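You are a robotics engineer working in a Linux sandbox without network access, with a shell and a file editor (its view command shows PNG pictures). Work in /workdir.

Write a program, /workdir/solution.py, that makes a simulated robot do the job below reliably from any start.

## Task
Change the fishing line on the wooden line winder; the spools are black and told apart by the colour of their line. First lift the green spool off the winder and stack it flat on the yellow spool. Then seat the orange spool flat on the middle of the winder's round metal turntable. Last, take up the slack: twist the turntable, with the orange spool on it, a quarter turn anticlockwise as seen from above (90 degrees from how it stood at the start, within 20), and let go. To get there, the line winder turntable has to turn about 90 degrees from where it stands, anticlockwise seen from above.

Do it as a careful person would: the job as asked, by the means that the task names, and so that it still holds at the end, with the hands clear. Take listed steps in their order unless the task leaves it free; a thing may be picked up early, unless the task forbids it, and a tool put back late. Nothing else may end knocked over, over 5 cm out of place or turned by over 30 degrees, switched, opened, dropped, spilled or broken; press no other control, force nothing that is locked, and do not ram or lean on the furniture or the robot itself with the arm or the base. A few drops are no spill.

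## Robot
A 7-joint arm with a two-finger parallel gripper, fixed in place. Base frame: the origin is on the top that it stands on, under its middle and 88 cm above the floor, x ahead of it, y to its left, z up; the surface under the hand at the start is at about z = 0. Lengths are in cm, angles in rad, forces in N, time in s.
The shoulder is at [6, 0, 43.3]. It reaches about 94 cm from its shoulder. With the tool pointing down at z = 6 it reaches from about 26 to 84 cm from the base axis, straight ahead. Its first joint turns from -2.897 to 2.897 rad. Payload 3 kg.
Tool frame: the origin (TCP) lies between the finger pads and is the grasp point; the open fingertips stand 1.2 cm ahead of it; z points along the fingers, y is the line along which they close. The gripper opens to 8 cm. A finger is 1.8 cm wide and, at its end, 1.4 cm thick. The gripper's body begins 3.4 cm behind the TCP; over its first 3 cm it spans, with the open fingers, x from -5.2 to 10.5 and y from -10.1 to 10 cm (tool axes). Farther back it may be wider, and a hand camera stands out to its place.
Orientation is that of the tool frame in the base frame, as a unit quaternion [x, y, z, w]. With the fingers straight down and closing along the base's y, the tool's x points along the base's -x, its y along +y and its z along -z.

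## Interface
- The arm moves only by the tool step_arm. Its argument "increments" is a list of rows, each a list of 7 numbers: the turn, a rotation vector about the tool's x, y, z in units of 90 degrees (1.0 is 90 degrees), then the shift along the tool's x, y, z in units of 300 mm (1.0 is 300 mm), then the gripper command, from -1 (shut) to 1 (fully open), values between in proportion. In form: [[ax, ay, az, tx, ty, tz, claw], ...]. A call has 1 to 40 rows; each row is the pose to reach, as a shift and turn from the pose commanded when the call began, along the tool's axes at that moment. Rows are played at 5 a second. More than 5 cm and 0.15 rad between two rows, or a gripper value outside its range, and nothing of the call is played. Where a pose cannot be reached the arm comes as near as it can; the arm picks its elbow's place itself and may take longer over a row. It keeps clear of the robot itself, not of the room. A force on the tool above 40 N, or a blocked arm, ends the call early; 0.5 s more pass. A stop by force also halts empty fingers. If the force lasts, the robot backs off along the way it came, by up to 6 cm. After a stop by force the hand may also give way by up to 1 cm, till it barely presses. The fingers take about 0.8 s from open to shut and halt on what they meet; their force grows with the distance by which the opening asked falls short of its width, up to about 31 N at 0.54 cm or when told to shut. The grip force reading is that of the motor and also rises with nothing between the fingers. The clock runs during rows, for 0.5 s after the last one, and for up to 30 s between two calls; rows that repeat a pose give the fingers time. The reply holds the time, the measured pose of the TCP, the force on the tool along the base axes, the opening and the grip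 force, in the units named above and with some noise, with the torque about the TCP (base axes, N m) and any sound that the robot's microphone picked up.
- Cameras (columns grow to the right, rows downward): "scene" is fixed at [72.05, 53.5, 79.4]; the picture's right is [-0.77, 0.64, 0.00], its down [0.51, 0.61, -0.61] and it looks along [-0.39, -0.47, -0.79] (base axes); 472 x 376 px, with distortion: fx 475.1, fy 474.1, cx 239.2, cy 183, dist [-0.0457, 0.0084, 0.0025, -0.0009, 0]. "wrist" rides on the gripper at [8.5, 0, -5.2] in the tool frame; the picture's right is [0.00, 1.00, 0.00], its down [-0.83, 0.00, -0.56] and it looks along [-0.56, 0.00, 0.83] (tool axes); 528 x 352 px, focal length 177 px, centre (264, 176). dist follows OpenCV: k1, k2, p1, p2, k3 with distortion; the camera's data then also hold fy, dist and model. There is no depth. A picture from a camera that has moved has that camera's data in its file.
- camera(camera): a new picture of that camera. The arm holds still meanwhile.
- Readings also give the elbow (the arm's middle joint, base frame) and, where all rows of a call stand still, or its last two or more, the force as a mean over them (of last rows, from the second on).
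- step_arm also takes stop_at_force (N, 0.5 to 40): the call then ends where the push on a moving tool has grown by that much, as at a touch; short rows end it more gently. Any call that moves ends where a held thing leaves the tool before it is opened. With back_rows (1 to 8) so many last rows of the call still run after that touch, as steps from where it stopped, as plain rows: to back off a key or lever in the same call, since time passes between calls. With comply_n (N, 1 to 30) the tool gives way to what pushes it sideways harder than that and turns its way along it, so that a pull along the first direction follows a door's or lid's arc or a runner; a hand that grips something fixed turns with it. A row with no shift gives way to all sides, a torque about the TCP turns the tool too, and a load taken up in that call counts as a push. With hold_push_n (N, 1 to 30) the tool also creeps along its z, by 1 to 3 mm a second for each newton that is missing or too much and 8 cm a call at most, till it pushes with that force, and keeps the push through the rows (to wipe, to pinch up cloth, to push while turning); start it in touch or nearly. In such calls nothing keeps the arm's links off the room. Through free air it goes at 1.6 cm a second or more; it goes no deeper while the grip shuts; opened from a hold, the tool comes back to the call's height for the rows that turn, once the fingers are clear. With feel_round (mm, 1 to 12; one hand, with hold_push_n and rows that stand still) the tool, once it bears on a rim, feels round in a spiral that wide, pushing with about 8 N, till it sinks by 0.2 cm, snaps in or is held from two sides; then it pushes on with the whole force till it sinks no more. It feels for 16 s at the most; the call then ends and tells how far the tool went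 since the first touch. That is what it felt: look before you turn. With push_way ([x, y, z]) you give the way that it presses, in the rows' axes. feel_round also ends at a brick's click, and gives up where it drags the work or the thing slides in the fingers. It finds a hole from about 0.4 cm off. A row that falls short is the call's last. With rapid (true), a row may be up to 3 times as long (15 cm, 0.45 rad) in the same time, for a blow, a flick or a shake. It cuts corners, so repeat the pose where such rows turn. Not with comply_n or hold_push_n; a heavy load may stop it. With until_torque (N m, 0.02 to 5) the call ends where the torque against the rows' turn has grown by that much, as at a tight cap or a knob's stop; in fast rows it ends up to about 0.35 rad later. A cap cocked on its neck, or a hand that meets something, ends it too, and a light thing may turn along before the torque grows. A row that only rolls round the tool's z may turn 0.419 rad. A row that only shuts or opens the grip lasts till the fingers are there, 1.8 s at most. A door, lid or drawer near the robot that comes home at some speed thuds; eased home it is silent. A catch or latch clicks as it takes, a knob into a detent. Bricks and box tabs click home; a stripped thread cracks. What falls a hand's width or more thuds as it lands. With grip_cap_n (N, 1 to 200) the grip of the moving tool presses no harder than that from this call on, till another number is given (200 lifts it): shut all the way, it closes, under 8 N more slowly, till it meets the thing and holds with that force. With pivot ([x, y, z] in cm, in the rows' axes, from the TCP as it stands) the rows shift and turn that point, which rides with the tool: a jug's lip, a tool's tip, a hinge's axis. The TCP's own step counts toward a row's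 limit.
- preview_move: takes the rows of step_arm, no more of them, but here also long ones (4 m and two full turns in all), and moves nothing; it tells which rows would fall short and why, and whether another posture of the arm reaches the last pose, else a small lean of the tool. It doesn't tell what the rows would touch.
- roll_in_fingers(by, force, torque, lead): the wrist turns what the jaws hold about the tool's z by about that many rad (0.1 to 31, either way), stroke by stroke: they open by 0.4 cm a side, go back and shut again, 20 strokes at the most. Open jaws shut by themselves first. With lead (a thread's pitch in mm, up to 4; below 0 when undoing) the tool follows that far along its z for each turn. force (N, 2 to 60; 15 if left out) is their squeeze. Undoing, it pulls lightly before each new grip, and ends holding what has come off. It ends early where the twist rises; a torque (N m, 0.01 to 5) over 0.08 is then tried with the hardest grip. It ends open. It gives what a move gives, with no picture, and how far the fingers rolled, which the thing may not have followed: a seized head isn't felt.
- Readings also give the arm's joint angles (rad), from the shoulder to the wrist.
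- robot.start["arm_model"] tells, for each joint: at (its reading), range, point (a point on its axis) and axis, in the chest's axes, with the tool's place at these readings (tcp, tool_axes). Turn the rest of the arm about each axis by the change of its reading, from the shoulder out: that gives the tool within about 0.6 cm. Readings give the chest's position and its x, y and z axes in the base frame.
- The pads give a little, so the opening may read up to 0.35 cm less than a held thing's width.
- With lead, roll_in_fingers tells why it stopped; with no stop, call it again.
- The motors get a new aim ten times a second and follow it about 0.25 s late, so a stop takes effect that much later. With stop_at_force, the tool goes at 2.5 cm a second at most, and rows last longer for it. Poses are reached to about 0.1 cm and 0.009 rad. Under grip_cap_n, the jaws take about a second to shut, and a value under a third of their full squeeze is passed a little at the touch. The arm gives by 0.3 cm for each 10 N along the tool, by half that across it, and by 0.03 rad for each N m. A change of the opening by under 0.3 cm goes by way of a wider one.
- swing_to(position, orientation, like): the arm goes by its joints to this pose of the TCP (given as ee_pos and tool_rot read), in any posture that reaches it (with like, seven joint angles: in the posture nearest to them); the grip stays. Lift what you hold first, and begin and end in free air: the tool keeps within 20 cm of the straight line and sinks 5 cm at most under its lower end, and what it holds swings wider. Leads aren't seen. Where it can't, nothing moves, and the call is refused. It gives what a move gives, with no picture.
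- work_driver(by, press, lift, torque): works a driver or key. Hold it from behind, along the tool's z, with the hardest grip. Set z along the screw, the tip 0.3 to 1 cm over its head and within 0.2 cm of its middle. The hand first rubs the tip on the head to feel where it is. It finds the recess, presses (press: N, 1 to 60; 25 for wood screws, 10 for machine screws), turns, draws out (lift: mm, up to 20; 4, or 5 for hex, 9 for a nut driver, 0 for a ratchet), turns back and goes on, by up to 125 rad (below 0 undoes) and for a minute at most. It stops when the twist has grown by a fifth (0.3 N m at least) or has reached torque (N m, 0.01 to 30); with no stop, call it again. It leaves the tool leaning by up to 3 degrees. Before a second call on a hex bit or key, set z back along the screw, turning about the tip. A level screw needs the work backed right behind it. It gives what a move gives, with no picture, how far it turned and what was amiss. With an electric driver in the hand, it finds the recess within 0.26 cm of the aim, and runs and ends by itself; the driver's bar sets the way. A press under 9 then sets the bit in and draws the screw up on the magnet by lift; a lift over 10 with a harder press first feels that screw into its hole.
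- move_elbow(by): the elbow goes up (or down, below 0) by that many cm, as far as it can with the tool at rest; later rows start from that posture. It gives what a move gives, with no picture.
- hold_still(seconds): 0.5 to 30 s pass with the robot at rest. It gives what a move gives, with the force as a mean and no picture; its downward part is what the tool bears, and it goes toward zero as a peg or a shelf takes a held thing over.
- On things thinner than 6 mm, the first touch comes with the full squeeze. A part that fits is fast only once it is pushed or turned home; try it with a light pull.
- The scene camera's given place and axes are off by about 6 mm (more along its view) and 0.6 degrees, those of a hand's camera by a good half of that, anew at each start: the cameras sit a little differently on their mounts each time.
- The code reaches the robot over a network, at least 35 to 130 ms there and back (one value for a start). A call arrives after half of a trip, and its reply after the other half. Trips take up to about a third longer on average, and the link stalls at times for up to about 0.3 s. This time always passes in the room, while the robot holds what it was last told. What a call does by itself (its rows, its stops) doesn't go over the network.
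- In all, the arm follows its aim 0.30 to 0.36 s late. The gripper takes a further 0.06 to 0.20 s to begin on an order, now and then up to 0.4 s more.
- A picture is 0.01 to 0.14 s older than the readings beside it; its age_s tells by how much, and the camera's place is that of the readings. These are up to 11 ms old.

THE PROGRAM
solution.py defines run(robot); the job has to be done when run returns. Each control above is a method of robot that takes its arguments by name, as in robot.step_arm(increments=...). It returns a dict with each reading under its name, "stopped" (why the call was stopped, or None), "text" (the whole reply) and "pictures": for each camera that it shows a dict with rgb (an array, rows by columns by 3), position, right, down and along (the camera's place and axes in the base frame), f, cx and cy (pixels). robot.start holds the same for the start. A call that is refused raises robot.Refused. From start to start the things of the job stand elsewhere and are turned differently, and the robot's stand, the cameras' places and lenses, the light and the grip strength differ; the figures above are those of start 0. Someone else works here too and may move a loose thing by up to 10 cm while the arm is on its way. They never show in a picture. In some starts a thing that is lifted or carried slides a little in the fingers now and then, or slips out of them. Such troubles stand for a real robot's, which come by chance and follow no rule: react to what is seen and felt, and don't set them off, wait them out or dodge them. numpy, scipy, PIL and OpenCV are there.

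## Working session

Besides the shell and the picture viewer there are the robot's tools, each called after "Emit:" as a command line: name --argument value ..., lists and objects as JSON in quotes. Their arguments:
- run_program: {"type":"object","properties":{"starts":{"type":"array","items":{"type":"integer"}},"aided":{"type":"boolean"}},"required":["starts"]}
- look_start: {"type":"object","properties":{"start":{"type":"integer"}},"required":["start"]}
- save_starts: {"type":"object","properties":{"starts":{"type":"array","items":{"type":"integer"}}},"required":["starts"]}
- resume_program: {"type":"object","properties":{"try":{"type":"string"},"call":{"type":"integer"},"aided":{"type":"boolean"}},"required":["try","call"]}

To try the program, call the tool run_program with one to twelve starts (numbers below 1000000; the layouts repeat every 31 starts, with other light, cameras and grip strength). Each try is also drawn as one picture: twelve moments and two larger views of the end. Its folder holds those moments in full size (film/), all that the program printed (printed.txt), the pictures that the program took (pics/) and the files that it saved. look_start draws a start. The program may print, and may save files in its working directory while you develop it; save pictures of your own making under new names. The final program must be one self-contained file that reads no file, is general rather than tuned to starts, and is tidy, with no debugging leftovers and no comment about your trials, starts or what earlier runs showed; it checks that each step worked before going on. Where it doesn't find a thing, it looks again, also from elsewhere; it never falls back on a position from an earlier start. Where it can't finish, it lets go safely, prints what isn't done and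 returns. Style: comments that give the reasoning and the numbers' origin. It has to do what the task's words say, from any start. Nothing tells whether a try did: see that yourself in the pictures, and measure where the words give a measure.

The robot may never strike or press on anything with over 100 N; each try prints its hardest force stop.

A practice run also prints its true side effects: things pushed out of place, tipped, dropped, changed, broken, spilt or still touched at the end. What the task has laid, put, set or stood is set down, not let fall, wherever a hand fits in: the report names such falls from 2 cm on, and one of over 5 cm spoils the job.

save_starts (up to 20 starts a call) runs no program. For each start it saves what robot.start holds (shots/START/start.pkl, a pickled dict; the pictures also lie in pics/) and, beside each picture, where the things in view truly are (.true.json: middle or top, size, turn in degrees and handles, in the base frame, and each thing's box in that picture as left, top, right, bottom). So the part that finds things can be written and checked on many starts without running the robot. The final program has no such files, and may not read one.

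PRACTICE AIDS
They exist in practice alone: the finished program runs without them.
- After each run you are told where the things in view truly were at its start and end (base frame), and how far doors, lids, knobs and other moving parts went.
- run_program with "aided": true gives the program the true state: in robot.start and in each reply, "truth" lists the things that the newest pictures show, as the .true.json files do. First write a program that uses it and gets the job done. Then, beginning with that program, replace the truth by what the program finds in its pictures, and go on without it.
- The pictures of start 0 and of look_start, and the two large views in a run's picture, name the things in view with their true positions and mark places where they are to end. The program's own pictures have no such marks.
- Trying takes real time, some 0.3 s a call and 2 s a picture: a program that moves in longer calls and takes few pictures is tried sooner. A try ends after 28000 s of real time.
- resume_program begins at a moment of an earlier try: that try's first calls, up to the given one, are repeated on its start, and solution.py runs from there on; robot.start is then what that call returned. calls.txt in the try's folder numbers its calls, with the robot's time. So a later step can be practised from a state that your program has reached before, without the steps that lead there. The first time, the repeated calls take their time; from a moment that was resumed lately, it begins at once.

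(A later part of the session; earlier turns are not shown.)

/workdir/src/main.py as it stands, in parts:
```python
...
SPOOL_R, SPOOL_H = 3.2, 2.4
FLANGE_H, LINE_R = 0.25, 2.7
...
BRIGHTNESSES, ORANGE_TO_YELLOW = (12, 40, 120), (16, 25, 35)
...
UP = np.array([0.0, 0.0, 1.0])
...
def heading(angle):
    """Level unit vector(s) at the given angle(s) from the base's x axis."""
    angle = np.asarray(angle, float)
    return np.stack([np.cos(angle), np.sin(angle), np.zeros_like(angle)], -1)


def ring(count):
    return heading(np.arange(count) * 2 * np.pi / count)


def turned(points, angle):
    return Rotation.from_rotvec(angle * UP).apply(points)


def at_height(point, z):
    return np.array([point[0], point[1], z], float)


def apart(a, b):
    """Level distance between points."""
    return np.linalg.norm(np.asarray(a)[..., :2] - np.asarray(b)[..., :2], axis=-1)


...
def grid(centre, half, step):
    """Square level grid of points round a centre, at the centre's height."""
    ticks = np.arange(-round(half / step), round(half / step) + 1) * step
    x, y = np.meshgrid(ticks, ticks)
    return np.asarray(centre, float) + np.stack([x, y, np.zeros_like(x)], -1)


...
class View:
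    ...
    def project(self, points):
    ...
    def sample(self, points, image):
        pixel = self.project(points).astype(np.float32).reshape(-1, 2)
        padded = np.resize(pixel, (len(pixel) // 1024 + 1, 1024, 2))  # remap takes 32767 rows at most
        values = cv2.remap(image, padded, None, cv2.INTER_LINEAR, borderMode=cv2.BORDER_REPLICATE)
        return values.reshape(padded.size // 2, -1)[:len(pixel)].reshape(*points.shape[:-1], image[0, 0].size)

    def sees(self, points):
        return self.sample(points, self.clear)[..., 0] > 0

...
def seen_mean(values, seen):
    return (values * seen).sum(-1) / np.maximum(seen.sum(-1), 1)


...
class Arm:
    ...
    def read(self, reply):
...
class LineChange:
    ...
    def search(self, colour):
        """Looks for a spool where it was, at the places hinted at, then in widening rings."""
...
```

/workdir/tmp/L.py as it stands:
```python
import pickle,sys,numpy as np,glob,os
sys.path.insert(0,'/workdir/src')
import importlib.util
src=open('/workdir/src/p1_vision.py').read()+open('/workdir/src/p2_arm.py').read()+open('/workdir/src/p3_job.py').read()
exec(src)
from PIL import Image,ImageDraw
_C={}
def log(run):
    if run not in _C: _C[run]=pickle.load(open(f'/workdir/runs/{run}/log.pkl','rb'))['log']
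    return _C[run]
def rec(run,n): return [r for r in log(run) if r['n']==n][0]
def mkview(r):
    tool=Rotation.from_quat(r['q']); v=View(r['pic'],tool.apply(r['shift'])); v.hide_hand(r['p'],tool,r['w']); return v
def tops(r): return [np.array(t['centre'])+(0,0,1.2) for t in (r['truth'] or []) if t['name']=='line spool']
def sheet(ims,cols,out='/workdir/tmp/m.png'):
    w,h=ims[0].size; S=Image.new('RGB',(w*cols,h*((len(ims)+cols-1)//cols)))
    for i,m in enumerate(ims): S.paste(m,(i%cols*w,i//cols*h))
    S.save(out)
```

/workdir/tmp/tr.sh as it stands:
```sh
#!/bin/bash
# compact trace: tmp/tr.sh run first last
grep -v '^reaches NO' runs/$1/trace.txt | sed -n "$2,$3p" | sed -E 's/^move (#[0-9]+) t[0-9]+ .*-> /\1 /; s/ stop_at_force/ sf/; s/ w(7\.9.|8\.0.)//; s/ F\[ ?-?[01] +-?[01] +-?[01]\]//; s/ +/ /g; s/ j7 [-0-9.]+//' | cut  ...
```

Emit:
run_program --starts '[31,32,33,36,37,40,41,43,44,46]' --aided true

```text
start 31: the program ran to its end; ended at 191 s after 235 calls; force stops 0; side effects: line spool is still touched; picture: runs/023_start31/film.png
truly, at the start (base frame, cm): line spool middle [60.8, 9.9, 3.5], turned 135.0 degrees; line spool middle [27.8, 23.5, 1.2], turned 84.0 degrees; line spool middle [48.4, 30.5, 1.2], turned -154.0 degrees; line winder's spool seat top [60.8, 9.9, 2.3], turned -135.0 degrees; line winder turntable middle [60.8, 9.9, 2.1], turned to -0.0 degrees (shut 0.0, open 360.0); line winder crank middle [43.9, -0.1, 14.0], turned to -0.0 degrees (shut 0.0, open 360.0); empty can middle [76.8, 29.3, 5.8], turned -75.0 degrees; snorkel middle [61.5, -2.7, 60.8], turned -135.0 degrees; empty can middle [86.0, 20.1, 5.8], turned -175.0 degrees; empty can middle [83.9, 36.3, 5.8], turned -125.0 degrees
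truly, at the end (base frame, cm): line spool middle [45.7, 15.6, 23.6], turned -22.0 degrees; line spool middle [27.8, 23.5, 1.2], turned 84.0 degrees; line spool middle [48.4, 30.5, 1.2], turned -154.0 degrees; line winder's spool seat top [60.8, 9.9, 2.3], turned -133.0 degrees; line winder turntable middle [60.8, 9.9, 2.1], turned to 2.1 degrees (shut 0.0, open 360.0); line winder crank middle [43.9, -0.1, 14.0], turned to -0.0 degrees (shut 0.0, open 360.0); empty can middle [76.8, 29.3, 5.8], turned -75.0 degrees; snorkel middle [61.5, -2.7, 60.8], turned -135.0 degrees
truly, parts that move: line winder turntable turns from 0 (shut) to 360 (open) degrees: -0 at the start, -0.2 to 2.1 on the way, 2.1 at the end; line winder crank turns from 0 (shut) to 360 (open) degrees: -0 at the start, -0 to -0 on the way, -0 at the end; spool drawer slides from 0 (shut) to 170 (open) mm: 0 at the start, 0 to 0 on the way, 0 at the end; lure drawer slides from 0 (shut) to 170 (open) mm: 0 at the start, 0 to 0 on the way, 0 at the end; sinker drawer slides from 0 (shut) to 170 (open) mm: 0 at the start, 0 to 0 on the way, 0 at the end
DROP ('green', 'seat', (0, -3.0)) [([59.6, 11.1, 3.7], 5)]
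Stopped: the green spool was not found. Not done: stack the green spool on the yellow one; seat the orange spool on the turntable; turn the turntable a quarter turn; check that the stack still stands.
calls 235 previews 125 pics 42 sim 191 real 572 slips 0 searches 2

start 32: the program ran to its end; ended at 157 s after 141 calls; force stops 0; side effects: line spool tipped; picture: runs/023_start32/film.png
truly, at the start (base frame, cm): line spool middle [60.8, 9.9, 3.5], turned 135.0 degrees; line spool middle [38.3, 29.8, 1.2], turned 90.0 degrees; line spool middle [52.4, 37.8, 1.2], turned 86.0 degrees; line winder's spool seat top [60.8, 9.9, 2.3], turned -135.0 degrees; line winder turntable middle [60.8, 9.9, 2.1], turned to -0.0 degrees (shut 0.0, open 360.0); line winder crank middle [43.9, -0.1, 14.0], turned to -0.0 degrees (shut 0.0, open 360.0); snorkel middle [61.5, -2.7, 60.8], turned -135.0 degrees; lure drawer middle [20.3, -30.2, 23.4], slid to 0.0 (shut 0.0, open 17.0); spool drawer middle [20.3, -30.2, 14.2], slid to 0.0 (shut 0.0, open 17.0)
truly, at the end (base frame, cm): line spool middle [47.8, 25.3, 3.2], turned -149.0 degrees; line spool middle [38.3, 29.8, 1.2], turned 90.0 degrees; line spool middle [52.4, 37.8, 1.2], turned 86.0 degrees; line winder's spool seat top [60.8, 9.9, 2.3], turned -125.0 degrees; line winder turntable middle [60.8, 9.9, 2.1], turned to 9.6 degrees (shut 0.0, open 360.0); line winder crank middle [43.9, -0.1, 14.0], turned to -0.0 degrees (shut 0.0, open 360.0); empty can middle [74.8, 31.3, 5.8], turned -75.0 degrees
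truly, parts that move: line winder turntable turns from 0 (shut) to 360 (open) degrees: -0 at the start, -0 to 9.6 on the way, 9.6 at the end; line winder crank turns from 0 (shut) to 360 (open) degrees: -0 at the start, -0 to -0 on the way, -0 at the end; lure drawer slides from 0 (shut) to 170 (open) mm: 0 at the start, 0 to 0 on the way, 0 at the end; spool drawer slides from 0 (shut) to 170 (open) mm: 0 at the start, 0 to 0 on the way, 0 at the end; can crusher lever turns from 0 (shut) to 70 (open) degrees: 70 at the start, 70 to 70 on the way, 70 at the end
DROP ('green', 'seat', (0, -5.5)) []
Stopped: the green spool was not found. Not done: stack the green spool on the yellow one; seat the orange spool on the turntable; turn the turntable a quarter turn; check that the stack still stands.
calls 141 previews 52 pics 33 sim 157 real 342 slips 0 searches 2

start 33: the program ran to its end; ended at 126 s after 116 calls; force stops 0; side effects: line spool tipped; picture: runs/023_start33/film.png
truly, at the start (base frame, cm): line spool middle [64.3, 13.4, 3.5], turned 135.0 degrees; line spool middle [35.6, 20.6, 1.2], turned 86.0 degrees; line spool middle [56.6, 38.8, 1.2], turned 97.0 degrees; line winder's spool seat top [64.3, 13.4, 2.3], turned -135.0 degrees; line winder turntable middle [64.3, 13.4, 2.1], turned to -0.0 degrees (shut 0.0, open 360.0); line winder crank middle [47.4, 3.5, 14.0], turned to -0.0 degrees (shut 0.0, open 360.0); snorkel middle [65.0, 0.9, 60.8], turned -135.0 degrees; empty can middle [80.8, 32.3, 5.8], turned -175.0 degrees
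truly, at the end (base frame, cm): line spool middle [58.4, 21.2, 3.2], turned -119.0 degrees; line spool middle [35.6, 20.6, 1.2], turned 86.0 degrees; line spool middle [56.6, 38.8, 1.2], turned 97.0 degrees; line winder's spool seat top [64.3, 13.4, 2.3], turned -134.0 degrees; line winder turntable middle [64.3, 13.4, 2.1], turned to 0.8 degrees (shut 0.0, open 360.0); line winder crank middle [47.4, 3.5, 14.0], turned to -0.0 degrees (shut 0.0, open 360.0)
truly, parts that move: line winder turntable turns from 0 (shut) to 360 (open) degrees: -0 at the start, -0 to 0.8 on the way, 0.8 at the end; line winder crank turns from 0 (shut) to 360 (open) degrees: -0 at the start, -0 to -0 on the way, -0 at the end
DROP ('green', 'seat', (0, -7.0)) [([58.4, 21.2, 3.2], 90)]
Stopped: the green spool was not found. Not done: stack the green spool on the yellow one; seat the orange spool on the turntable; turn the turntable a quarter turn; check that the stack still stands.
calls 116 previews 38 pics 29 sim 126 real 279 slips 0 searches 1

start 36: the program ran to its end; ended at 186 s after 156 calls; force stops 0; side effects: line spool tipped; picture: runs/023_start36/film.png
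truly, at the start (base frame, cm): line spool middle [64.3, 13.4, 3.5], turned 135.0 degrees; line spool middle [32.5, 23.9, 1.2], turned -40.0 degrees; line spool middle [56.6, 28.2, 1.2], turned 135.0 degrees; line winder's spool seat top [64.3, 13.4, 2.3], turned -135.0 degrees; line winder turntable middle [64.3, 13.4, 2.1], turned to -0.0 degrees (shut 0.0, open 360.0); line winder crank middle [47.4, 3.5, 14.0], turned to -0.0 degrees (shut 0.0, open 360.0)
truly, at the end (base frame, cm): line spool middle [32.6, 23.8, 3.6], turned 65.0 degrees; line spool middle [32.5, 23.9, 1.2], turned -40.0 degrees; line spool middle [64.2, 13.6, 3.5], turned -162.0 degrees; line winder's spool seat top [64.3, 13.4, 2.3], turned -47.0 degrees; line winder turntable middle [64.3, 13.4, 2.1], turned to 88.0 degrees (shut 0.0, open 360.0); line winder crank middle [47.4, 3.5, 14.0], turned to -0.0 degrees (shut 0.0, open 360.0)
truly, parts that move: line winder turntable turns from 0 (shut) to 360 (open) degrees: -0 at the start, -0.1 to 88 on the way, 88 at the end; line winder crank turns from 0 (shut) to 360 (open) degrees: -0 at the start, -0 to -0 on the way, -0 at the end
DROP ('green', 'yellow', (-3.7, 0)) [([41.0, 31.9, 1.2], 180), ([32.5, 23.9, 1.2], 0)]
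Done; the turntable has turned 87 degrees.
calls 156 previews 40 pics 41 sim 186 real 412 slips 0 searches 0

start 37: the program ran to its end; ended at 197 s after 151 calls; force stops 0; side effects: none; picture: runs/023_start37/film.png
truly, at the start (base frame, cm): line spool middle [36.0, 50.0, 3.5], turned 180.0 degrees; line spool middle [15.7, 39.1, 1.2], turned 82.0 degrees; line spool middle [23.9, 55.0, 1.2], turned 180.0 degrees; line winder's spool seat top [36.0, 50.0, 2.3], turned -90.0 degrees; line winder turntable middle [36.0, 50.0, 2.1], turned to -0.0 degrees (shut 0.0, open 360.0); line winder crank middle [31.1, 31.0, 14.0], turned to -0.0 degrees (shut 0.0, open 360.0); fishing lure middle [34.1, 3.3, 23.9], turned -90.0 degrees; empty can middle [32.9, 75.0, 5.8], turned -30.0 degrees; lure drawer middle [35.7, -7.0, 23.4], slid to 0.0 (shut 0.0, open 17.0); fishing lure middle [33.8, -7.7, 23.9], turned -91.0 degrees
truly, at the end (base frame, cm): line spool middle [15.4, 39.2, 3.6], turned 138.0 degrees; line spool middle [15.6, 39.1, 1.2], turned 81.0 degrees; line spool middle [36.1, 50.0, 3.5], turned 17.0 degrees; line winder's spool seat top [36.0, 50.0, 2.3], turned -1.0 degrees; line winder turntable middle [36.0, 50.0, 2.1], turned to 88.6 degrees (shut 0.0, open 360.0); line winder crank middle [31.1, 31.0, 14.0], turned to -0.0 degrees (shut 0.0, open 360.0); empty can middle [32.9, 75.0, 5.8], turned -30.0 degrees
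truly, parts that move: line winder turntable turns from 0 (shut) to 360 (open) degrees: -0 at the start, -0.4 to 88.6 on the way, 88.6 at the end; line winder crank turns from 0 (shut) to 360 (open) degrees: -0 at the start, -0 to -0 on the way, -0 at the end; lure drawer slides from 0 (shut) to 170 (open) mm: 0 at the start, 0 to 0 on the way, 0 at the end
DROP ('green', 'yellow', (0, 5.0)) [([22.3, 39.1, 1.2], 0), ([15.6, 39.1, 1.2], 0)]
Done; the turntable has turned 87 degrees.
calls 151 previews 36 pics 39 sim 197 real 440 slips 0 searches 0

start 40: the program ran to its end; ended at 201 s after 173 calls; force stops 0; side effects: none; picture: runs/023_start40/film.png
truly, at the start (base frame, cm): line spool middle [64.3, 13.4, 3.5], turned 135.0 degrees; line spool middle [27.9, 35.8, 1.2], turned -168.0 degrees; line spool middle [44.7, 39.2, 1.2], turned 139.0 degrees; line winder's spool seat top [64.3, 13.4, 2.3], turned -135.0 degrees; line winder turntable middle [64.3, 13.4, 2.1], turned to -0.0 degrees (shut 0.0, open 360.0); line winder crank middle [47.4, 3.5, 14.0], turned to -0.0 degrees (shut 0.0, open 360.0); lure drawer middle [23.8, -26.7, 23.4], slid to 0.0 (shut 0.0, open 17.0); spool drawer middle [23.8, -26.7, 14.2], slid to 0.0 (shut 0.0, open 17.0); sinker drawer middle [23.8, -26.7, 5.0], slid to 0.0 (shut 0.0, open 17.0)
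truly, at the end (base frame, cm): line spool middle [27.9, 35.7, 3.6], turned 116.0 degrees; line spool middle [27.9, 35.8, 1.2], turned -168.0 degrees; line spool middle [64.4, 13.5, 3.5], turned 98.0 degrees; line winder's spool seat top [64.3, 13.4, 2.3], turned -43.0 degrees; line winder turntable middle [64.3, 13.4, 2.1], turned to 92.0 degrees (shut 0.0, open 360.0); line winder crank middle [47.4, 3.5, 14.0], turned to -0.0 degrees (shut 0.0, open 360.0)
truly, parts that move: line winder turntable turns from 0 (shut) to 360 (open) degrees: -0 at the start, -0.1 to 92 on the way, 92 at the end; line winder crank turns from 0 (shut) to 360 (open) degrees: -0 at the start, -0 to -0 on the way, -0 at the end; lure drawer slides from 0 (shut) to 170 (open) mm: 0 at the start, 0 to 0 on the way, 0 at the end; spool drawer slides from 0 (shut) to 170 (open) mm: 0 at the start, 0 to 0 on the way, 0 at the end; sinker drawer slides from 0 (shut) to 170 (open) mm: 0 at the start, 0 to 0 on the way, 0 at the end
Done; the turntable has turned 92 degrees.
calls 173 previews 48 pics 44 sim 202 real 472 slips 2 searches 1

start 41: the program ran to its end; ended at 200 s after 157 calls; force stops 0; side effects: none; picture: runs/023_start41/film.png
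truly, at the start (base frame, cm): line spool middle [60.8, 9.9, 3.5], turned 135.0 degrees; line spool middle [24.9, 24.2, 1.2], turned 153.0 degrees; line spool middle [53.2, 33.1, 1.2], turned 117.0 degrees; line winder's spool seat top [60.8, 9.9, 2.3], turned -135.0 degrees; line winder turntable middle [60.8, 9.9, 2.1], turned to -0.0 degrees (shut 0.0, open 360.0); line winder crank middle [43.9, -0.1, 14.0], turned to -0.0 degrees (shut 0.0, open 360.0)
truly, at the end (base frame, cm): line spool middle [25.0, 24.1, 3.6], turned 118.0 degrees; line spool middle [24.9, 24.2, 1.2], turned 153.0 degrees; line spool middle [60.7, 9.8, 3.5], turned -124.0 degrees; line winder's spool seat top [60.8, 9.9, 2.3], turned -43.0 degrees; line winder turntable middle [60.8, 9.9, 2.1], turned to 91.6 degrees (shut 0.0, open 360.0); line winder crank middle [43.9, -0.1, 14.0], turned to -0.0 degrees (shut 0.0, open 360.0); empty can middle [69.6, 36.5, 5.8], turned -75.0 degrees
truly, parts that move: line winder turntable turns from 0 (shut) to 360 (open) degrees: -0 at the start, -0.5 to 91.6 on the way, 91.6 at the end; line winder crank turns from 0 (shut) to 360 (open) degrees: -0 at the start, -0 to -0 on the way, -0 at the end
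Trying again: the hand met something.
Done; the turntable has turned 90 degrees.
calls 157 previews 42 pics 41 sim 200 real 456 slips 1 searches 0

start 43: the program ran to its end; ended at 210 s after 181 calls; force stops 0; side effects: none; picture: runs/023_start43/film.png
truly, at the start (base frame, cm): line spool middle [57.3, 6.4, 3.5], turned 135.0 degrees; line spool middle [34.5, 19.4, 1.2], turned -40.0 degrees; line spool middle [49.4, 26.8, 1.2], turned -44.0 degrees; line winder's spool seat top [57.3, 6.4, 2.3], turned -135.0 degrees; line winder turntable middle [57.3, 6.4, 2.1], turned to -0.0 degrees (shut 0.0, open 360.0); line winder crank middle [40.4, -3.6, 14.0], turned to -0.0 degrees (shut 0.0, open 360.0); lure drawer middle [16.8, -33.7, 23.4], slid to 0.0 (shut 0.0, open 17.0); spool drawer middle [16.8, -33.7, 14.2], slid to 0.0 (shut 0.0, open 17.0)
truly, at the end (base frame, cm): line spool middle [34.5, 19.4, 3.6], turned 160.0 degrees; line spool middle [34.5, 19.4, 1.2], turned -40.0 degrees; line spool middle [57.2, 6.6, 3.5], turned -66.0 degrees; line winder's spool seat top [57.3, 6.4, 2.3], turned -48.0 degrees; line winder turntable middle [57.3, 6.4, 2.1], turned to 86.5 degrees (shut 0.0, open 360.0); line winder crank middle [40.4, -3.6, 14.0], turned to -0.0 degrees (shut 0.0, open 360.0); empty can middle [67.0, 32.0, 5.8], turned -75.0 degrees
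truly, parts that move: line winder turntable turns from 0 (shut) to 360 (open) degrees: -0 at the start, -0 to 86.5 on the way, 86.5 at the end; line winder crank turns from 0 (shut) to 360 (open) degrees: -0 at the start, -0 to -0 on the way, -0 at the end; lure drawer slides from 0 (shut) to 170 (open) mm: 0 at the start, 0 to 0 on the way, 0 at the end; spool drawer slides from 0 (shut) to 170 (open) mm: 0 at the start, 0 to 0 on the way, 0 at the end
Done; the turntable has turned 88 degrees.
calls 181 previews 54 pics 45 sim 210 real 455 slips 3 searches 2

start 44: the program ran to its end; ended at 550 s after 622 calls; force stops 0; side effects: none; picture: runs/023_start44/film.png
truly, at the start (base frame, cm): line spool middle [60.8, 9.9, 3.5], turned 135.0 degrees; line spool middle [21.5, 33.4, 1.2], turned 83.0 degrees; line spool middle [39.2, 46.0, 1.2], turned 115.0 degrees; line winder's spool seat top [60.8, 9.9, 2.3], turned -135.0 degrees; line winder turntable middle [60.8, 9.9, 2.1], turned to -0.0 degrees (shut 0.0, open 360.0); line winder crank middle [43.9, -0.1, 14.0], turned to -0.0 degrees (shut 0.0, open 360.0); empty can middle [69.1, 37.0, 5.8], turned -175.0 degrees; empty can middle [59.9, 46.2, 5.8], turned -75.0 degrees; empty can middle [76.2, 44.1, 5.8], turned 135.0 degrees; snorkel middle [61.5, -2.7, 60.8], turned -135.0 degrees; empty can middle [67.0, 53.2, 5.8], turned -125.0 degrees
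truly, at the end (base frame, cm): line spool middle [21.6, 33.4, 3.6], turned 135.0 degrees; line spool middle [21.5, 33.4, 1.2], turned 83.0 degrees; line spool middle [60.8, 9.9, 3.5], turned 149.0 degrees; line winder's spool seat top [60.8, 9.9, 2.3], turned -148.0 degrees; line winder turntable middle [60.8, 9.9, 2.1], turned to -13.2 degrees (shut 0.0, open 360.0); line winder crank middle [43.9, -0.1, 14.0], turned to -0.0 degrees (shut 0.0, open 360.0); empty can middle [69.1, 37.0, 5.8], turned -175.0 degrees; snorkel middle [61.5, -2.7, 60.8], turned -135.0 degrees; empty can middle [59.9, 46.2, 5.8], turned -75.0 degrees; empty can middle [76.2, 44.1, 5.8], turned 135.0 degrees; diving mask middle [82.3, 20.0, 62.1], turned -132.0 degrees
truly, parts that move: line winder turntable turns from 0 (shut) to 360 (open) degrees: -0 at the start, -14.8 to -0 on the way, -13.2 at the end; line winder crank turns from 0 (shut) to 360 (open) degrees: -0 at the start, -0 to -0 on the way, -0 at the end
DROP ('orange', 'seat', (0, -6.6)) [([54.8, 15.0, 2.6], 28)]
Trying again: the spool could not be brought onto its place.
Trying again: the spool could not be brought onto its place.
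Trying again: the spool could not be brought onto its place.
Trying again: the spool could not be brought onto its place.
Trying again: the spool could not be brought onto its place.
Trying again: the spool could not be brought onto its place.
Trying again: the spool could not be brought onto its place.
Stopped: it did not work in ten tries. Not done: seat the orange spool on the turntable; turn the turntable a quarter turn; check that the stack still stands.
calls 622 previews 180 pics 152 sim 550 real 1407 slips 0 searches 0

start 46: the program ran to its end; ended at 308 s after 279 calls; force stops 0; side effects: none; picture: runs/023_start46/film.png
truly, at the start (base frame, cm): line spool middle [60.8, 9.9, 3.5], turned 135.0 degrees; line spool middle [27.0, 28.1, 1.2], turned 145.0 degrees; line spool middle [51.5, 31.5, 1.2], turned 38.0 degrees; line winder's spool seat top [60.8, 9.9, 2.3], turned -135.0 degrees; line winder turntable middle [60.8, 9.9, 2.1], turned to -0.0 degrees (shut 0.0, open 360.0); line winder crank middle [43.9, -0.1, 14.0], turned to -0.0 degrees (shut 0.0, open 360.0); empty can middle [69.9, 36.1, 5.8], turned -75.0 degrees; empty can middle [79.1, 26.9, 5.8], turned -175.0 degrees
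truly, at the end (base frame, cm): line spool middle [27.0, 28.2, 3.6], turned 135.0 degrees; line spool middle [27.0, 28.1, 1.2], turned 145.0 degrees; line spool middle [60.7, 10.1, 3.5], turned 175.0 degrees; line winder's spool seat top [60.8, 9.9, 2.3], turned -45.0 degrees; line winder turntable middle [60.8, 9.9, 2.1], turned to 90.4 degrees (shut 0.0, open 360.0); line winder crank middle [43.9, -0.1, 14.0], turned to -0.0 degrees (shut 0.0, open 360.0)
truly, parts that move: line winder turntable turns from 0 (shut) to 360 (open) degrees: -0 at the start, -0 to 90.4 on the way, 90.4 at the end; line winder crank turns from 0 (shut) to 360 (open) degrees: -0 at the start, -0 to -0 on the way, -0 at the end
DROP ('orange', 'seat', (0, -8.0)) [([54.8, 16.8, 2.1], 17)]
Done; the turntable has turned 90 degrees.
calls 279 previews 88 pics 67 sim 308 real 679 slips 0 searches 1
```

```bash
cd /workdir; tmp/tr.sh 023_start31 1 400 190 | grep -A32 '^DROP'; cat > tmp/t.py <<'EOF'
exec(open('/workdir/tmp/L.py').read())
ims=[]
for run in ('023_start31','023_start32','023_start33','023_start36','023_start44','023_start46'):
    for r in log(run):
        if r['cam']!='wrist' or r['held']: continue
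        T=[t for t in r['truth'] if t['name']=='line spool' and t['tilt']>2]
        v=mkview(r)
        if T and v.sees(np.array(T[0]['centre'])):
            u=v.project(np.array(T[0]['centre'])); print(run,r['n'],T[0],np.round(u))
            u=np.clip(u,(90,75),(438,277)).astype(int)
            ims.append(Image.fromarray(np.uint8(255*(r['pic']['rgb']/255.)**0.7)).crop((u[0]-90,u[1]-75,u[0]+90,u[1]+75)).resize((432,360),Image.LANCZOS)); break
sheet(ims,3)
EOF
python tmp/t.py
```

```text
DROP
set_grip -1 w0.00
stack_green [] raised Slipped()
set_grip 1
#69 (58.5 12.2 9.0 270) L7 W-25 j5 0.6 step
#72 (59.7 10.7 8.0 303) L5 W-21 j5 0.4 sf
look #73 green[59.74 10.88 5.26] e[ 0.14 -0.22 0.36] orange[49.03 30.34 2.4 ] e[ 0.63 -0.16 0. ]
#76 (59.8 8.9 8.0 271) L8 W-23 j5 0.6 sf
look #77 green[59.74 11.25 4.7 ] e[ 0.14 0.15 -0.2 ] orange[49.03 30.34 2.4 ] e[ 0.63 -0.16 0. ] yellow[27.69 23.72 2.4 ] e[-0.11 0.22 0. ]
#80 (59.8 9.2 8.1 271) L8 W-23 j5 0.6 sf
look #81 green[59.71 11.26 4.7 ] e[ 0.11 0.16 -0.2 ] orange[49.03 30.34 2.4 ] e[ 0.63 -0.16 0. ] yellow[27.69 23.72 2.4 ] e[-0.11 0.22 0. ]
#82 (59.7 11.2 4.3 271) L7 W-23 j5 0.6 sf
set_grip -1 w5.83
#84 (59.7 11.3 6.5 271) w5.83 L8 W-24 j5 0.6 step
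#87 (51.5 20.7 6.7 271) w5.83 F[ 1 0 -2] L7 W-30 j5 0.7 
#89 (27.7 23.8 6.5 271) w5.83 L-1 W-32 j5 1.0 
look #90 orange[49.03 30.34 2.4 ] e[ 0.63 -0.16 0. ] yellow[27.8 23.54 2.4 ] e[0. 0.04 0. ] green[27.4 23.65 7.28] e[-0.1 0.05 0.08]
#91 (28.1 23.7 6.6 271) w5.83 L-0 W-32 j5 1.0 
#92 (28.2 23.6 4.3 271) w5.83 L-3 W-29 j5 0.9 TOUCH sf
look #93 orange[49.03 30.34 2.4 ] e[ 0.63 -0.16 0. ] yellow[27.82 23.58 2.4 ] e[0.02 0.08 0. ] green[27.92 23.3 5.29] e[ 0.02 -0.1 0.29]
set_grip 1
#95 (28.1 23.6 8.0 271) L1 W-33 j5 1.0 step
stack_green False
#98 (28.0 21.3 8.0 271) L-1 W-30 j5 0.9 
look #99 orange[49.03 30.34 2.4 ] e[ 0.63 -0.16 0. ] yellow[27.87 23.54 2.4 ] e[0.07 0.04 0. ]
#102 (28.1 18.3 15.1 271) L3 W-34 j5 0.6 
look #103 orange[49.03 30.34 2.4 ] e[ 0.63 -0.16 0. ] yellow[27.87 23.54 2.4 ] e[0.07 0.04 0. ]
#107 (51.5 20.9 15.0 98) L16 W-40 j5 1.0 
#109 (60.2 13.4 14.9 99) L16 W-34 j5 1.0 
look #110 
#113 (51.7 20.7 15.0 99) L16 W-40 j5 1.0 
#115 (35.0 27.5 15.0 125) L12 W-43 j5 0.9 
look #116 orange[49.03 30.34 2.4 ] e[ 0.63 -0.16 0. ] yellow[27.87 23.54 2.4 ] e[0.07 0.04 0. ]
023_start31 73 {'name': 'line spool', 'centre': [59.6, 11.1, 3.7], 'size': [6.4, 6.4, 2.4], 'yaw': 145.0, 'tilt': 5, 'foot_top_z': [2.2, 5.2]} [259. 206.]
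023_start32 78 {'name': 'line spool', 'centre': [47.8, 25.3, 3.2], 'size': [6.4, 6.4, 2.4], 'yaw': -149.0, 'tilt': 90, 'foot_top_z': [-0.6, 7.0]} [212. 244.]
023_start33 65 {'name': 'line spool', 'centre': [58.4, 21.2, 3.2], 'size': [6.4, 6.4, 2.4], 'yaw': -119.0, 'tilt': 90, 'foot_top_z': [-0.8, 7.2]} [255. 232.]
023_start36 67 {'name': 'line spool', 'centre': [41.0, 31.9, 1.2], 'size': [6.4, 6.4, 2.4], 'yaw': 65.0, 'tilt': 180, 'foot_top_z': [0.0, 2.4]} [214. 237.]
023_start44 94 {'name': 'line spool', 'centre': [54.8, 15.0, 2.6], 'size': [6.4, 6.4, 2.4], 'yaw': 103.0, 'tilt': 28, 'foot_top_z': [-0.6, 5.8]} [276. 198.]
023_start46 94 {'name': 'line spool', 'centre': [54.8, 16.8, 2.1], 'size': [6.4, 6.4, 2.4], 'yaw': 44.0, 'tilt': 17, 'foot_top_z': [0.0, 4.2]} [259. 216.]
```

View /workdir/tmp/m.png

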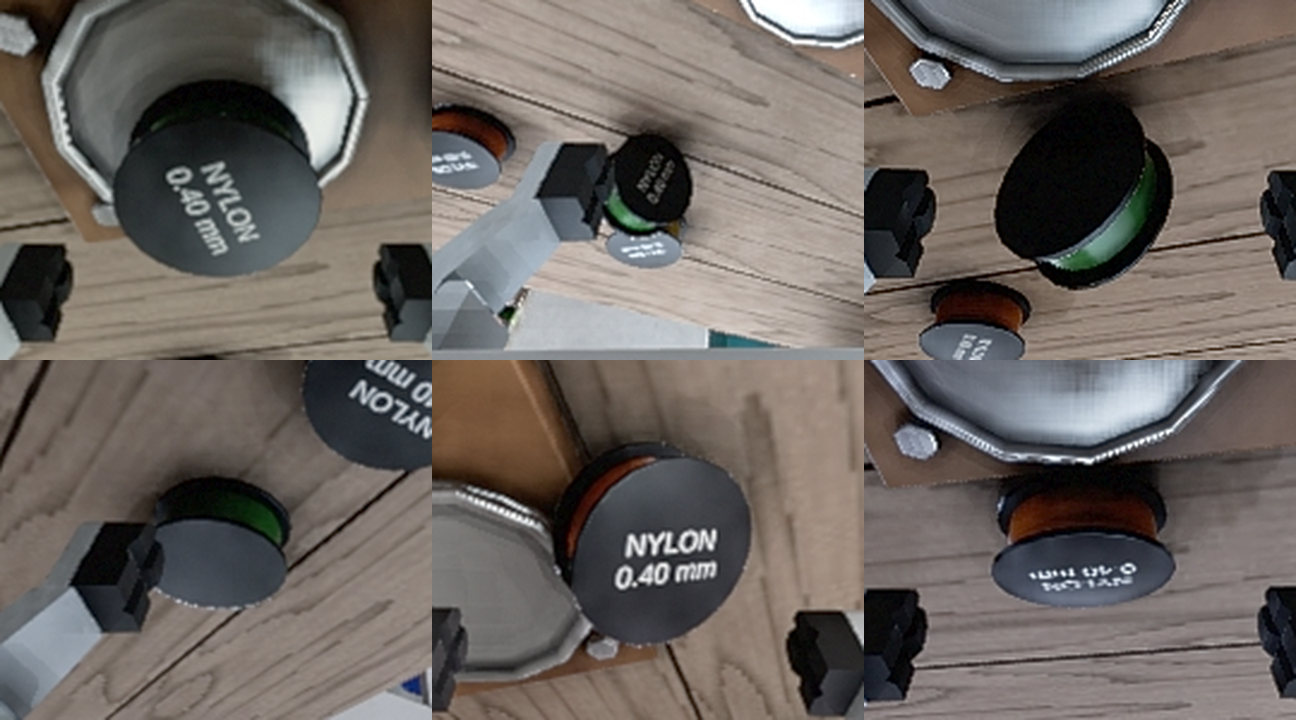

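```bash
cd /workdir; cat > tmp/slips.py <<'EOF'
exec(open('/workdir/tmp/L.py').read())
import re
n=0;runs=0;with_=0
for p in sorted(glob.glob('/workdir/runs/0[12]*/trace.txt')):
    run=p.split('/')[-2]; L=open(p).read().split('\n'); runs+=1; k=0
    m=re.search(r'survey seat \[(.*?)\] along (-?\d+)','\n'.join(L))
    if not m: continue
    seat=np.array(m.group(1).split(),float); al=np.radians(float(m.group(2)))
    for i,l in enumerate(L):
        if l.startswith('move') and 'Slipped' in l:
            nxt=next((x for x in L[i+1:] if x.startswith('move #')),None)
            q=np.array(re.search(r'-> \((.*?)\)',nxt).group(1).split(),float) if nxt else np.zeros(4)
            print(run,np.round(turned(q[:3]-seat,-al)[:2],1),l[5:75]); n+=1;k+=1
    with_+=k>0
print(n,runs,with_)
EOF
python tmp/slips.py; tmp/tr.sh 023_start36 1 400 190 | grep -A12 '^DROP'
```

```text
012_start14 [ 12.  -30.5] [[[60.6, -7.6, 6.6, 5.0], [32.1, -3.2, 6.6, 5.0]], 2.0] raised Slipped
012_start14 [  7.3 -29.9] [[[60.6, -7.9, 6.6, 5.0], [32.1, -3.2, 6.6, 5.0]], 2.0] raised Slipped
012_start14 [  0.9 -14.5] [[[51.0, -21.9, 6.6, 3.2]], 2.0] raised Slipped()
012_start14 [  0.9 -14.5] [[[51.0, -21.9, 6.6, 3.2]], 2.0] raised Slipped()
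020_start17 [ -3.7 -29.4] [[[1.4, 52.0, 6.6, 7.4]]] raised Slipped()
020_start2 [ -3.2 -16.3] [[[54.4, 23.3, 6.6, 4.1]], 2.0] raised Slipped()
020_start2 [-15.3 -27.6] [[[52.6, 34.8, 6.6, 6.1], [54.0, 43.2, 6.6, 6.1]], 2.0] raised Slipped
020_start2 [-11.9 -18.2] [[[60.8, 24.1, 6.6, 6.0], [59.0, 34.5, 6.6, 6.1]], 2.0] raised Slipped
020_start2 [-15.4 -19.7] [[[60.1, 38.3, 6.6, 3.4]]] raised Slipped()
020_start2 [ -0.3 -20.9] [[[47.8, 26.0, 6.6, 2.7], [35.3, 14.8, 6.6, 2.7]], 2.0] raised Slipped
020_start26 [ -4.5 -21.8] [[[54.2, 23.0, 6.6, 4.1]], 2.0] raised Slipped()
020_start45 [  0.4 -12.6] [[[49.8, -22.6, 6.6, 1.6]]] raised Slipped()
020_start7 [  6.8 -24. ] [[[43.0, 23.1, 6.6, 3.1], [27.1, 18.2, 6.6, 2.3]], 2.0] raised Slipped
021_start2 [ -9.2 -20.9] [[[55.3, 24.2, 6.6, 3.9]], 2.0] raised Slipped()
021_start9 [ -1.1 -13. ] [[[64.4, 13.4, 15.0, 4.6], [55.4, 24.3, 15.0, 4.6], [55.4, 24.3, 6.6, 
023_start40 [  8.4 -35.6] [[[37.5, 30.1, 6.6, 4.6], [27.8, 36.0, 6.6, 4.6]], 2.0] raised Slipped
023_start40 [ -2.1 -18.7] [[[55.3, 24.3, 6.6, 3.9]], 2.0] raised Slipped()
023_start41 [ -3.2 -15.1] [[[51.6, 20.6, 6.6, 3.1]], 2.0] raised Slipped()
023_start43 [ 0.2 -0.1] [[[57.3, 6.4, 6.6, 4.7]]] raised Slipped()
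023_start43 [-0.4 -2.1] [[[56.7, 7.8, 6.6, 3.1], [57.3, 6.5, 6.6, 3.1]], 2.0] raised Slipped()
023_start43 [ 0.1 -0.1] [[[52.7, 11.9, 6.6, 3.1], [57.3, 6.5, 6.6, 3.1]], 2.0] raised Slipped(
21 56 11
DROP
set_grip -1 w0.00
stack_green [] raised Slipped()
set_grip 1
#63 (35.2 26.7 9.0 263) L7 W-38 j5 0.9 step
#66 (34.9 24.6 8.0 263) L6 W-36 j5 1.0 
look #67 green[41.13 32.02 2.4 ] e[0.13 0.12 0. ] orange[57.04 27.86 2.4 ] e[ 0.44 -0.34 0. ] yellow[32.47 23.95 2.4 ] e[-0.03 0.05 0. ]
#70 (40.9 30.1 7.9 263) L9 W-38 j5 0.8 
look #71 green[41. 32.04 2.4 ] e[-0. 0.14 0. ] orange[57.04 27.86 2.4 ] e[ 0.44 -0.34 0. ] yellow[32.34 23.84 2.4 ] e[-0.16 -0.06 0. ]
#72 (40.9 32.0 2.1 263) L8 W-38 j5 0.9 sf
set_grip -1 w6.25
#74 (40.9 32.0 6.6 263) w6.25 L9 W-39 j5 0.8 step
#77 (32.4 23.9 6.7 263) w6.25 L4 W-35 j5 1.2 
```

```bash
cd /workdir; cat > tmp/fallen.py <<'EOF'
def unit(vectors):
    return vectors / np.linalg.norm(vectors, axis=-1, keepdims=True)

def dot(a, b):
    return (a * b).sum(-1, keepdims=True)

def line_image(view, colour):
    hue, saturation, value = np.moveaxis(cv2.cvtColor(view.rgb, cv2.COLOR_RGB2HSV), -1, 0)
    border = np.interp(value, BRIGHTNESSES, ORANGE_TO_YELLOW)
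    low, high = {"orange": (-15, border - 4), "yellow": (border + 4, 70), "green": (90, 170)}[colour]
    return np.float32(((hue - low) % 360 < high - low) * np.clip(2 * saturation - 0.4, 0, 1))[..., None]

def fallen_terms(view, line, middles, axes, gap):
    middles, to_eye = middles[:, None], view.eye - middles[:, None]
    facing = axes[:, None] * np.sign(dot(axes[:, None], to_eye))
    aside = unit(np.cross(facing, to_eye))
    cos, sin, _ = ring(24).T[..., None]
    out = cos * np.cross(aside, facing) + sin * aside
    lean = ((dot(out, to_eye) - SPOOL_R) / np.maximum(dot(facing, to_eye), 1))[..., 0]
    across = unit(np.cross(np.cross(facing, out), to_eye - SPOOL_R * out))
    along = np.cross(across, unit(to_eye))
    def edge(points):
        change = [np.linalg.norm(view.sample(points + gap * way, view.root) - view.sample(points - gap * way, view.root), axis=-1) for way in (across, along)]
        return (change[0] - change[1]) / (change[0] + change[1] + 1.5)
    flange = (SPOOL_H - FLANGE_H) / 2 * facing
    near, far = middles + flange + 3.1 * out, middles - flange + 3.1 * out
    sn, sf = view.sees(near), view.sees(far) & (lean > 0)
    support = ((edge(near) * sn).sum(-1) + (edge(far) * sf).sum(-1)) / np.maximum(sn.sum(-1) + sf.sum(-1), 24)
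    face = middles + SPOOL_H / 2 * facing + 2.65 * out
    tone, seen = view.sample(face, view.tone), view.sees(face)
    uneven = seen_mean(np.minimum(np.abs(tone - np.roll(tone, 1, -2)) @ (1.0, 2.0), 0.5), seen & np.roll(seen, 1, -1))
    hidden = FLANGE_H + (SPOOL_R - LINE_R) / np.maximum(lean, 0.3)[..., None]
    band = middles + LINE_R * out + (FLANGE_H - hidden) / 2 * facing
    coloured = seen_mean(view.sample(band, line)[..., 0], view.sees(band) & (lean > 0.38))
    stray = seen_mean(view.sample(face, line)[..., 0], seen)
    return support, uneven, coloured, stray

def fallen_score(views, lines, middles, axes, gap):
    total = 0
    for view, line in zip(views, lines):
        support, uneven, coloured, stray = fallen_terms(view, line, middles, axes, gap)
        total = total + support - 0.5 * uneven + 0.3 * (coloured - stray)
    return total / len(views)

def blobs(views, lines, centre, half):
    spots = np.stack([grid(at_height(centre, z), half, 0.8) for z in (1.2, 2.4, 3.6)])
    total = 0
    for view, line in zip(views, lines):
        to_eye = unit(view.eye - spots)
        aside = unit(np.cross(UP, to_eye))[..., None, :]
        cos, sin, _ = ring(12).T[..., None]
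        out = cos * aside + sin * np.cross(to_eye[..., None, :], aside)
        dark = -(view.tone @ np.float32((1.0, 2.0)))[..., None]
        inner, outer = spots[..., None, :] + 2.0 * out, spots[..., None, :] + 4.2 * out
        c = np.maximum(np.clip((view.sample(inner, dark) - view.sample(outer, dark))[..., 0] / 0.6, -1, 1),
                       2 * (view.sample(inner, line) - view.sample(outer, line))[..., 0] - 1)
        total = total + (c * (view.sees(inner) & view.sees(outer))).mean(-1)
    total /= len(views)
    peaks = (total == maximum_filter(total, 7)) & (total > 0.1)
    order = np.argsort(-total[peaks])
    return spots[peaks][order], total[peaks][order]

def anneal(views, lines, spot, rng, N=4000, M=800):
    middles, axes = spot + rng.uniform(-1.5, 1.5, (N, 3)), unit(rng.normal(size=(N, 3)))
    for gap in (0.5, 0.4, 0.3, 0.22, 0.17, 0.15, 0.15, 0.15):
        scores = fallen_score(views, lines, middles, axes, gap)
        keep = np.argsort(-scores)[:M // 20].repeat(20)
        best = middles[keep[0]], axes[keep[0]], scores[keep[0]]
        spread = gap * rng.uniform(0, 1, (M, 1))
        middles, axes = middles[keep] + spread * rng.normal(size=(M, 3)), unit(axes[keep] + spread / 3 * rng.normal(size=(M, 3)))
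    return best
EOF
cat > tmp/t.py <<'EOF'
exec(open('/workdir/tmp/L.py').read()); exec(open('/workdir/tmp/fallen.py').read())
import time
for run,col in (('023_start31','green'),('023_start32','green'),('023_start33','green'),('023_start36','green'),('023_start44','orange'),('023_start46','orange')):
    R=[];T0=None
    for r in log(run):
        if r['cam']!='wrist' or r['held']: continue
        T=[t for t in r['truth'] if t['name']=='line spool' and t['tilt']>2]
        if T and (T0 is None or np.linalg.norm(np.subtract(T[0]['centre'],T0['centre']))<0.2) and mkview(r).sees(np.array(T[0]['centre'])) and apart(T[0]['centre'],r['p'])<22: R.append(r); T0=T0 or T[0]
    R=sorted(R,key=lambda r:apart(T0['centre'],r['p']))[:3]
    V=[mkview(r) for r in R]; Ls=[line_image(v,col) for v in V]
    print(run,T0['centre'],T0['tilt'],[(r['n'],np.round(r['p']).tolist(),round(np.degrees(r['side']))) for r in R])
    t=time.time(); S,sc=blobs(V,Ls,np.array(T0['centre'])+(3,2,0),20); rng=np.random.default_rng(0)
    for s,c in list(zip(S,sc))[:5]:
        m,a,q=anneal(V,Ls,s,rng); terms=np.mean([np.ravel(fallen_terms(v,l,m[None],a[None],0.15)) for v,l in zip(V,Ls)],0)
        print('  ',np.round(s,1),round(c,2),'->',np.round(m,2),'tilt %.0f dir %.0f'%(np.degrees(np.arccos(abs(a[2]))),np.degrees(np.arctan2(*(a*np.sign(a[2]))[1::-1]))),round(q,2),np.round(terms,2),'*' if np.linalg.norm(m-T0['centre'])<1 else '')
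    print('   %.1fs'%(time.time()-t))
EOF
python tmp/t.py
```

```text
023_start31 [59.6, 11.1, 3.7] 5 [(73, [60.0, 11.0, 8.0], 303), (81, [60.0, 9.0, 8.0], 271), (77, [60.0, 9.0, 8.0], 271)]
   [59.4 12.3  2.4] 1.0 -> [59.63 11.12  3.75] tilt 5 dir -72 0.78 [0.57 0.12 0.9  0.  ] *
   [54.6  1.9  2.4] 0.8 -> [53.43  1.83  3.74] tilt 54 dir 133 0.33 [0.35 0.05 0.   0.  ] 
   [60.2  6.7  3.6] 0.77 -> [61.94  6.67  3.87] tilt 89 dir 104 0.25 [0.29 0.27 0.33 0.  ] 
   [63.4  3.5  1.2] 0.47 -> [63.96  2.97  0.07] tilt 86 dir -44 0.35 [0.43 0.16 0.   0.  ] 
   [61.  -1.3  1.2] 0.37 -> [60.62 -0.59  0.49] tilt 88 dir 134 0.43 [0.49 0.12 0.   0.  ] 
   5.4s
023_start32 [47.8, 25.3, 3.2] 90 [(107, [47.0, 23.0, 15.0], 183), (91, [52.0, 25.0, 15.0], 345), (111, [45.0, 19.0, 15.0], 109)]
   [48.4 25.7  2.4] 0.94 -> [47.68 25.44  3.21] tilt 87 dir 121 0.63 [0.5  0.18 0.75 0.  ] *
   [38.8 29.7  2.4] 0.72 -> [38.05 30.11  1.06] tilt 1 dir 8 0.39 [0.43 0.08 0.   0.  ] 
   [52.4 37.7  2.4] 0.65 -> [52.53 37.93  1.17] tilt 4 dir 173 0.41 [0.38 0.07 0.21 0.  ] 
   [58.8  8.9  1.2] 0.44 -> [59.65  9.4   1.2 ] tilt 7 dir -1 0.31 [0.33 0.05 0.   0.  ] 
   [61.2 12.9  2.4] 0.43 -> [61.23 11.45  1.33] tilt 15 dir -157 0.3 [0.33 0.06 0.   0.  ] 
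   4.9s
023_start33 [58.4, 21.2, 3.2] 90 [(82, [61.0, 23.0, 15.0], 227), (65, [60.0, 17.0, 8.0], 299), (69, [64.0, 17.0, 15.0], 339)]
   [59.  20.   3.6] 0.99 -> [58.2  21.43  3.08] tilt 88 dir -30 0.7 [0.56 0.12 0.7  0.03] *
   [72.6 40.   1.2] 0.57 -> [72.   40.96  3.27] tilt 22 dir -93 0.3 [0.22 0.25 0.71 0.01] 
   [59.8  8.8  2.4] 0.56 -> [59.81  8.23  0.15] tilt 76 dir -122 0.18 [0.31 0.27 0.   0.  ] 
   [57.4 38.4  1.2] 0.53 -> [56.63 39.15  1.2 ] tilt 1 dir 11 0.42 [0.46 0.08 0.   0.  ] 
   [67.8  9.6  1.2] 0.42 -> [66.37 11.21  1.03] tilt 74 dir 134 0.22 [0.25 0.05 0.   0.  ] 
   3.8s
023_start36 [41.0, 31.9, 1.2] 180 [(71, [41.0, 30.0, 8.0], 263), (67, [35.0, 25.0, 8.0], 263)]
   [40.8 32.3  1.2] 0.92 -> [40.97 31.9   1.34] tilt 1 dir 101 0.81 [0.58 0.06 0.87 0.  ] *
   [32.  24.3  1.2] 0.88 -> [32.58 23.75  1.64] tilt 3 dir 94 0.48 [0.54 0.12 0.   0.  ] 
   [53.6 27.5  2.4] 0.59 -> [56.05 27.85  1.7 ] tilt 0 dir -133 0.51 [0.6  0.16 0.   0.  ] 
   [59.2 29.1  2.4] 0.43 -> [56.91 28.28  1.21] tilt 2 dir 179 0.52 [0.59 0.15 0.   0.  ] 
   [24.8 47.5  2.4] 0.22 -> [25.16 47.93  2.2 ] tilt 28 dir 1 0.42 [0.13 0.   0.95 0.  ] 
   3.1s
023_start44 [54.8, 15.0, 2.6] 28 [(94, [54.0, 14.0, 8.0], 206), (100, [53.0, 16.0, 8.0], 137), (104, [53.0, 17.0, 8.0], 138)]
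   [54.6 15.4  2.4] 0.96 -> [54.66 15.13  2.79] tilt 29 dir 156 0.54 [0.51 0.14 0.33 0.  ] *
   [61.  13.   1.2] 0.64 -> [61.65 11.75  1.96] tilt 86 dir 165 0.25 [0.25 0.16 0.24 0.01] 
   [58.6 16.2  2.4] 0.61 -> [60.23 15.77  3.11] tilt 46 dir 17 0.17 [0.2  0.17 0.29 0.11] 
   [59.4  7.4  1.2] 0.52 -> [60.18  8.7   1.73] tilt 12 dir -130 0.27 [0.29 0.05 0.   0.  ] 
   [53.   6.6  1.2] 0.35 -> [51.26  5.49  1.12] tilt 39 dir -43 0.57 [0.36 0.09 0.89 0.03] 
   4.3s
023_start46 [54.8, 16.8, 2.1] 17 [(166, [54.0, 17.0, 8.0], 128), (170, [53.0, 18.0, 8.0], 139), (94, [56.0, 14.0, 8.0], 308)]
   [55.4 17.2  2.4] 0.96 -> [54.69 17.03  2.16] tilt 17 dir 132 0.54 [0.49 0.11 0.33 0.  ] *
   [69.  30.8  3.6] 0.44 -> [69.94 29.4   5.46] tilt 29 dir -38 0.3 [0.19 0.12 0.67 0.07] 
   [76.2 26.8  2.4] 0.44 -> [76.18 28.19  2.39] tilt 22 dir 4 0.27 [0.17 0.11 0.57 0.07] 
   [72.2 26.8  3.6] 0.41 -> [71.07 28.25  3.78] tilt 29 dir -0 0.27 [0.12 0.12 0.72 0.03] 
   [69.8 35.6  1.2] 0.38 -> [71.18 36.72  1.61] tilt 27 dir 111 0.23 [0.12 0.05 0.46 0.02] 
   4.7s
```

```bash
cd /workdir; cat > tmp/t.py <<'EOF'
exec(open('/workdir/tmp/L.py').read()); exec(open('/workdir/tmp/fallen.py').read())
def letter(view,m,a):
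    to_eye=unit(view.eye-m); f=a*np.sign(a@to_eye); aside=unit(np.cross(f,to_eye)); cos,sin,_=ring(24).T[...,None]
    out=cos*np.cross(aside,f)+sin*aside
    spots=m+1.2*f+np.array([0.6,1.1,1.6])[:,None,None]*out
    tone=view.sample(spots,view.tone)[...,0]; seen=view.sees(spots)
    d=np.abs(2*tone-np.roll(tone,2,-1)-np.roll(tone,-2,-1))
    return np.sign(a@to_eye), f@to_eye, seen.mean(), seen_mean(d.ravel(),seen.ravel())
for run,m,t,d in (('023_start32',(47.7,25.4,3.2),90,121),('023_start33',(58.3,21.3,3.15),90,-30),('023_start36',(41,31.9,1.2),0,0)):
    a=np.sin(np.radians(t))*heading(np.radians(d))+np.cos(np.radians(t))*UP; m=np.array(m); out=[]
    for r in log(run):
        if r['cam']=='wrist' and not r['held'] and any(np.linalg.norm(x-m-1.2*UP)<0.5 for x in tops(r)) and apart(r['p'],m)<20:
            s,c,seen,L=letter(mkview(r),m,a)
            if seen>0.5: out.append('%+d cos%.2f L%.2f'%(s,c,L))
    print(run,out)
R=[]
for p in sorted(glob.glob('/workdir/runs/02[12]*/log.pkl')):
    run=p.split('/')[-2]
    for r in log(run):
        if r['cam']=='wrist' and not r['held'] and r['seat'] is not None and r['p'][2]<16:
            T=tops(r); v=mkview(r)
            for t in T:
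                if apart(t,r['p'])<8 and not any(apart(t,u)<3 and u[2]>t[2] for u in T):
                    s,c,seen,L=letter(v,t-1.2*UP,UP)
                    if seen>0.8: R.append((L,c,r['p'][2],run,r['n']))
    _C.clear()
for lo,hi in ((0,12),(12,20)):
    S=sorted(x for x in R if lo<x[2]<hi); print(len(S),np.round(np.percentile([x[0] for x in S],[0,2,10,50,100]),2),S[:3])
EOF
python tmp/t.py
```

```text
023_start32 ['-1 cos0.75 L0.69', '-1 cos0.42 L0.61', '-1 cos0.14 L0.34', '+1 cos0.14 L0.06', '+1 cos0.27 L0.08', '+1 cos0.49 L0.05', '+1 cos0.75 L0.04', '+1 cos0.72 L0.04', '+1 cos0.41 L0.03']
023_start33 ['+1 cos0.66 L0.04', '+1 cos0.67 L0.04', '+1 cos0.36 L0.04', '-1 cos0.05 L0.24', '-1 cos0.42 L0.86', '-1 cos0.74 L1.14', '+1 cos0.14 L0.09']
023_start36 ['+1 cos0.58 L0.03', '+1 cos0.76 L0.05']
444 [0.29 0.41 0.62 0.98 1.77] [(np.float64(0.2896518177456326), np.float64(0.569610482333006), np.float64(4.33), '022_start23', 123), (np.float64(0.3330701986948649), np.float64(0.5643585363922495), np.float64(4.35), '022_start23', 121), (np.float64(0.3798505465189616), np.float64(0.5846582067173695), np.float64(4.32), '021_start5', 280)]
47 [0.85 0.95 1.15 1.22 1.74] [(np.float64(0.8537436061435275), np.float64(0.8297367041438902), np.float64(15.25), '022_start18', 49), (np.float64(0.9596690071953667), np.float64(0.7857197455356989), np.float64(14.98), '021_start2', 96), (np.float64(1.1058848698933919), np.float64(0.7716950905569478), np.float64(15.04), '021_start5', 171)]
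```

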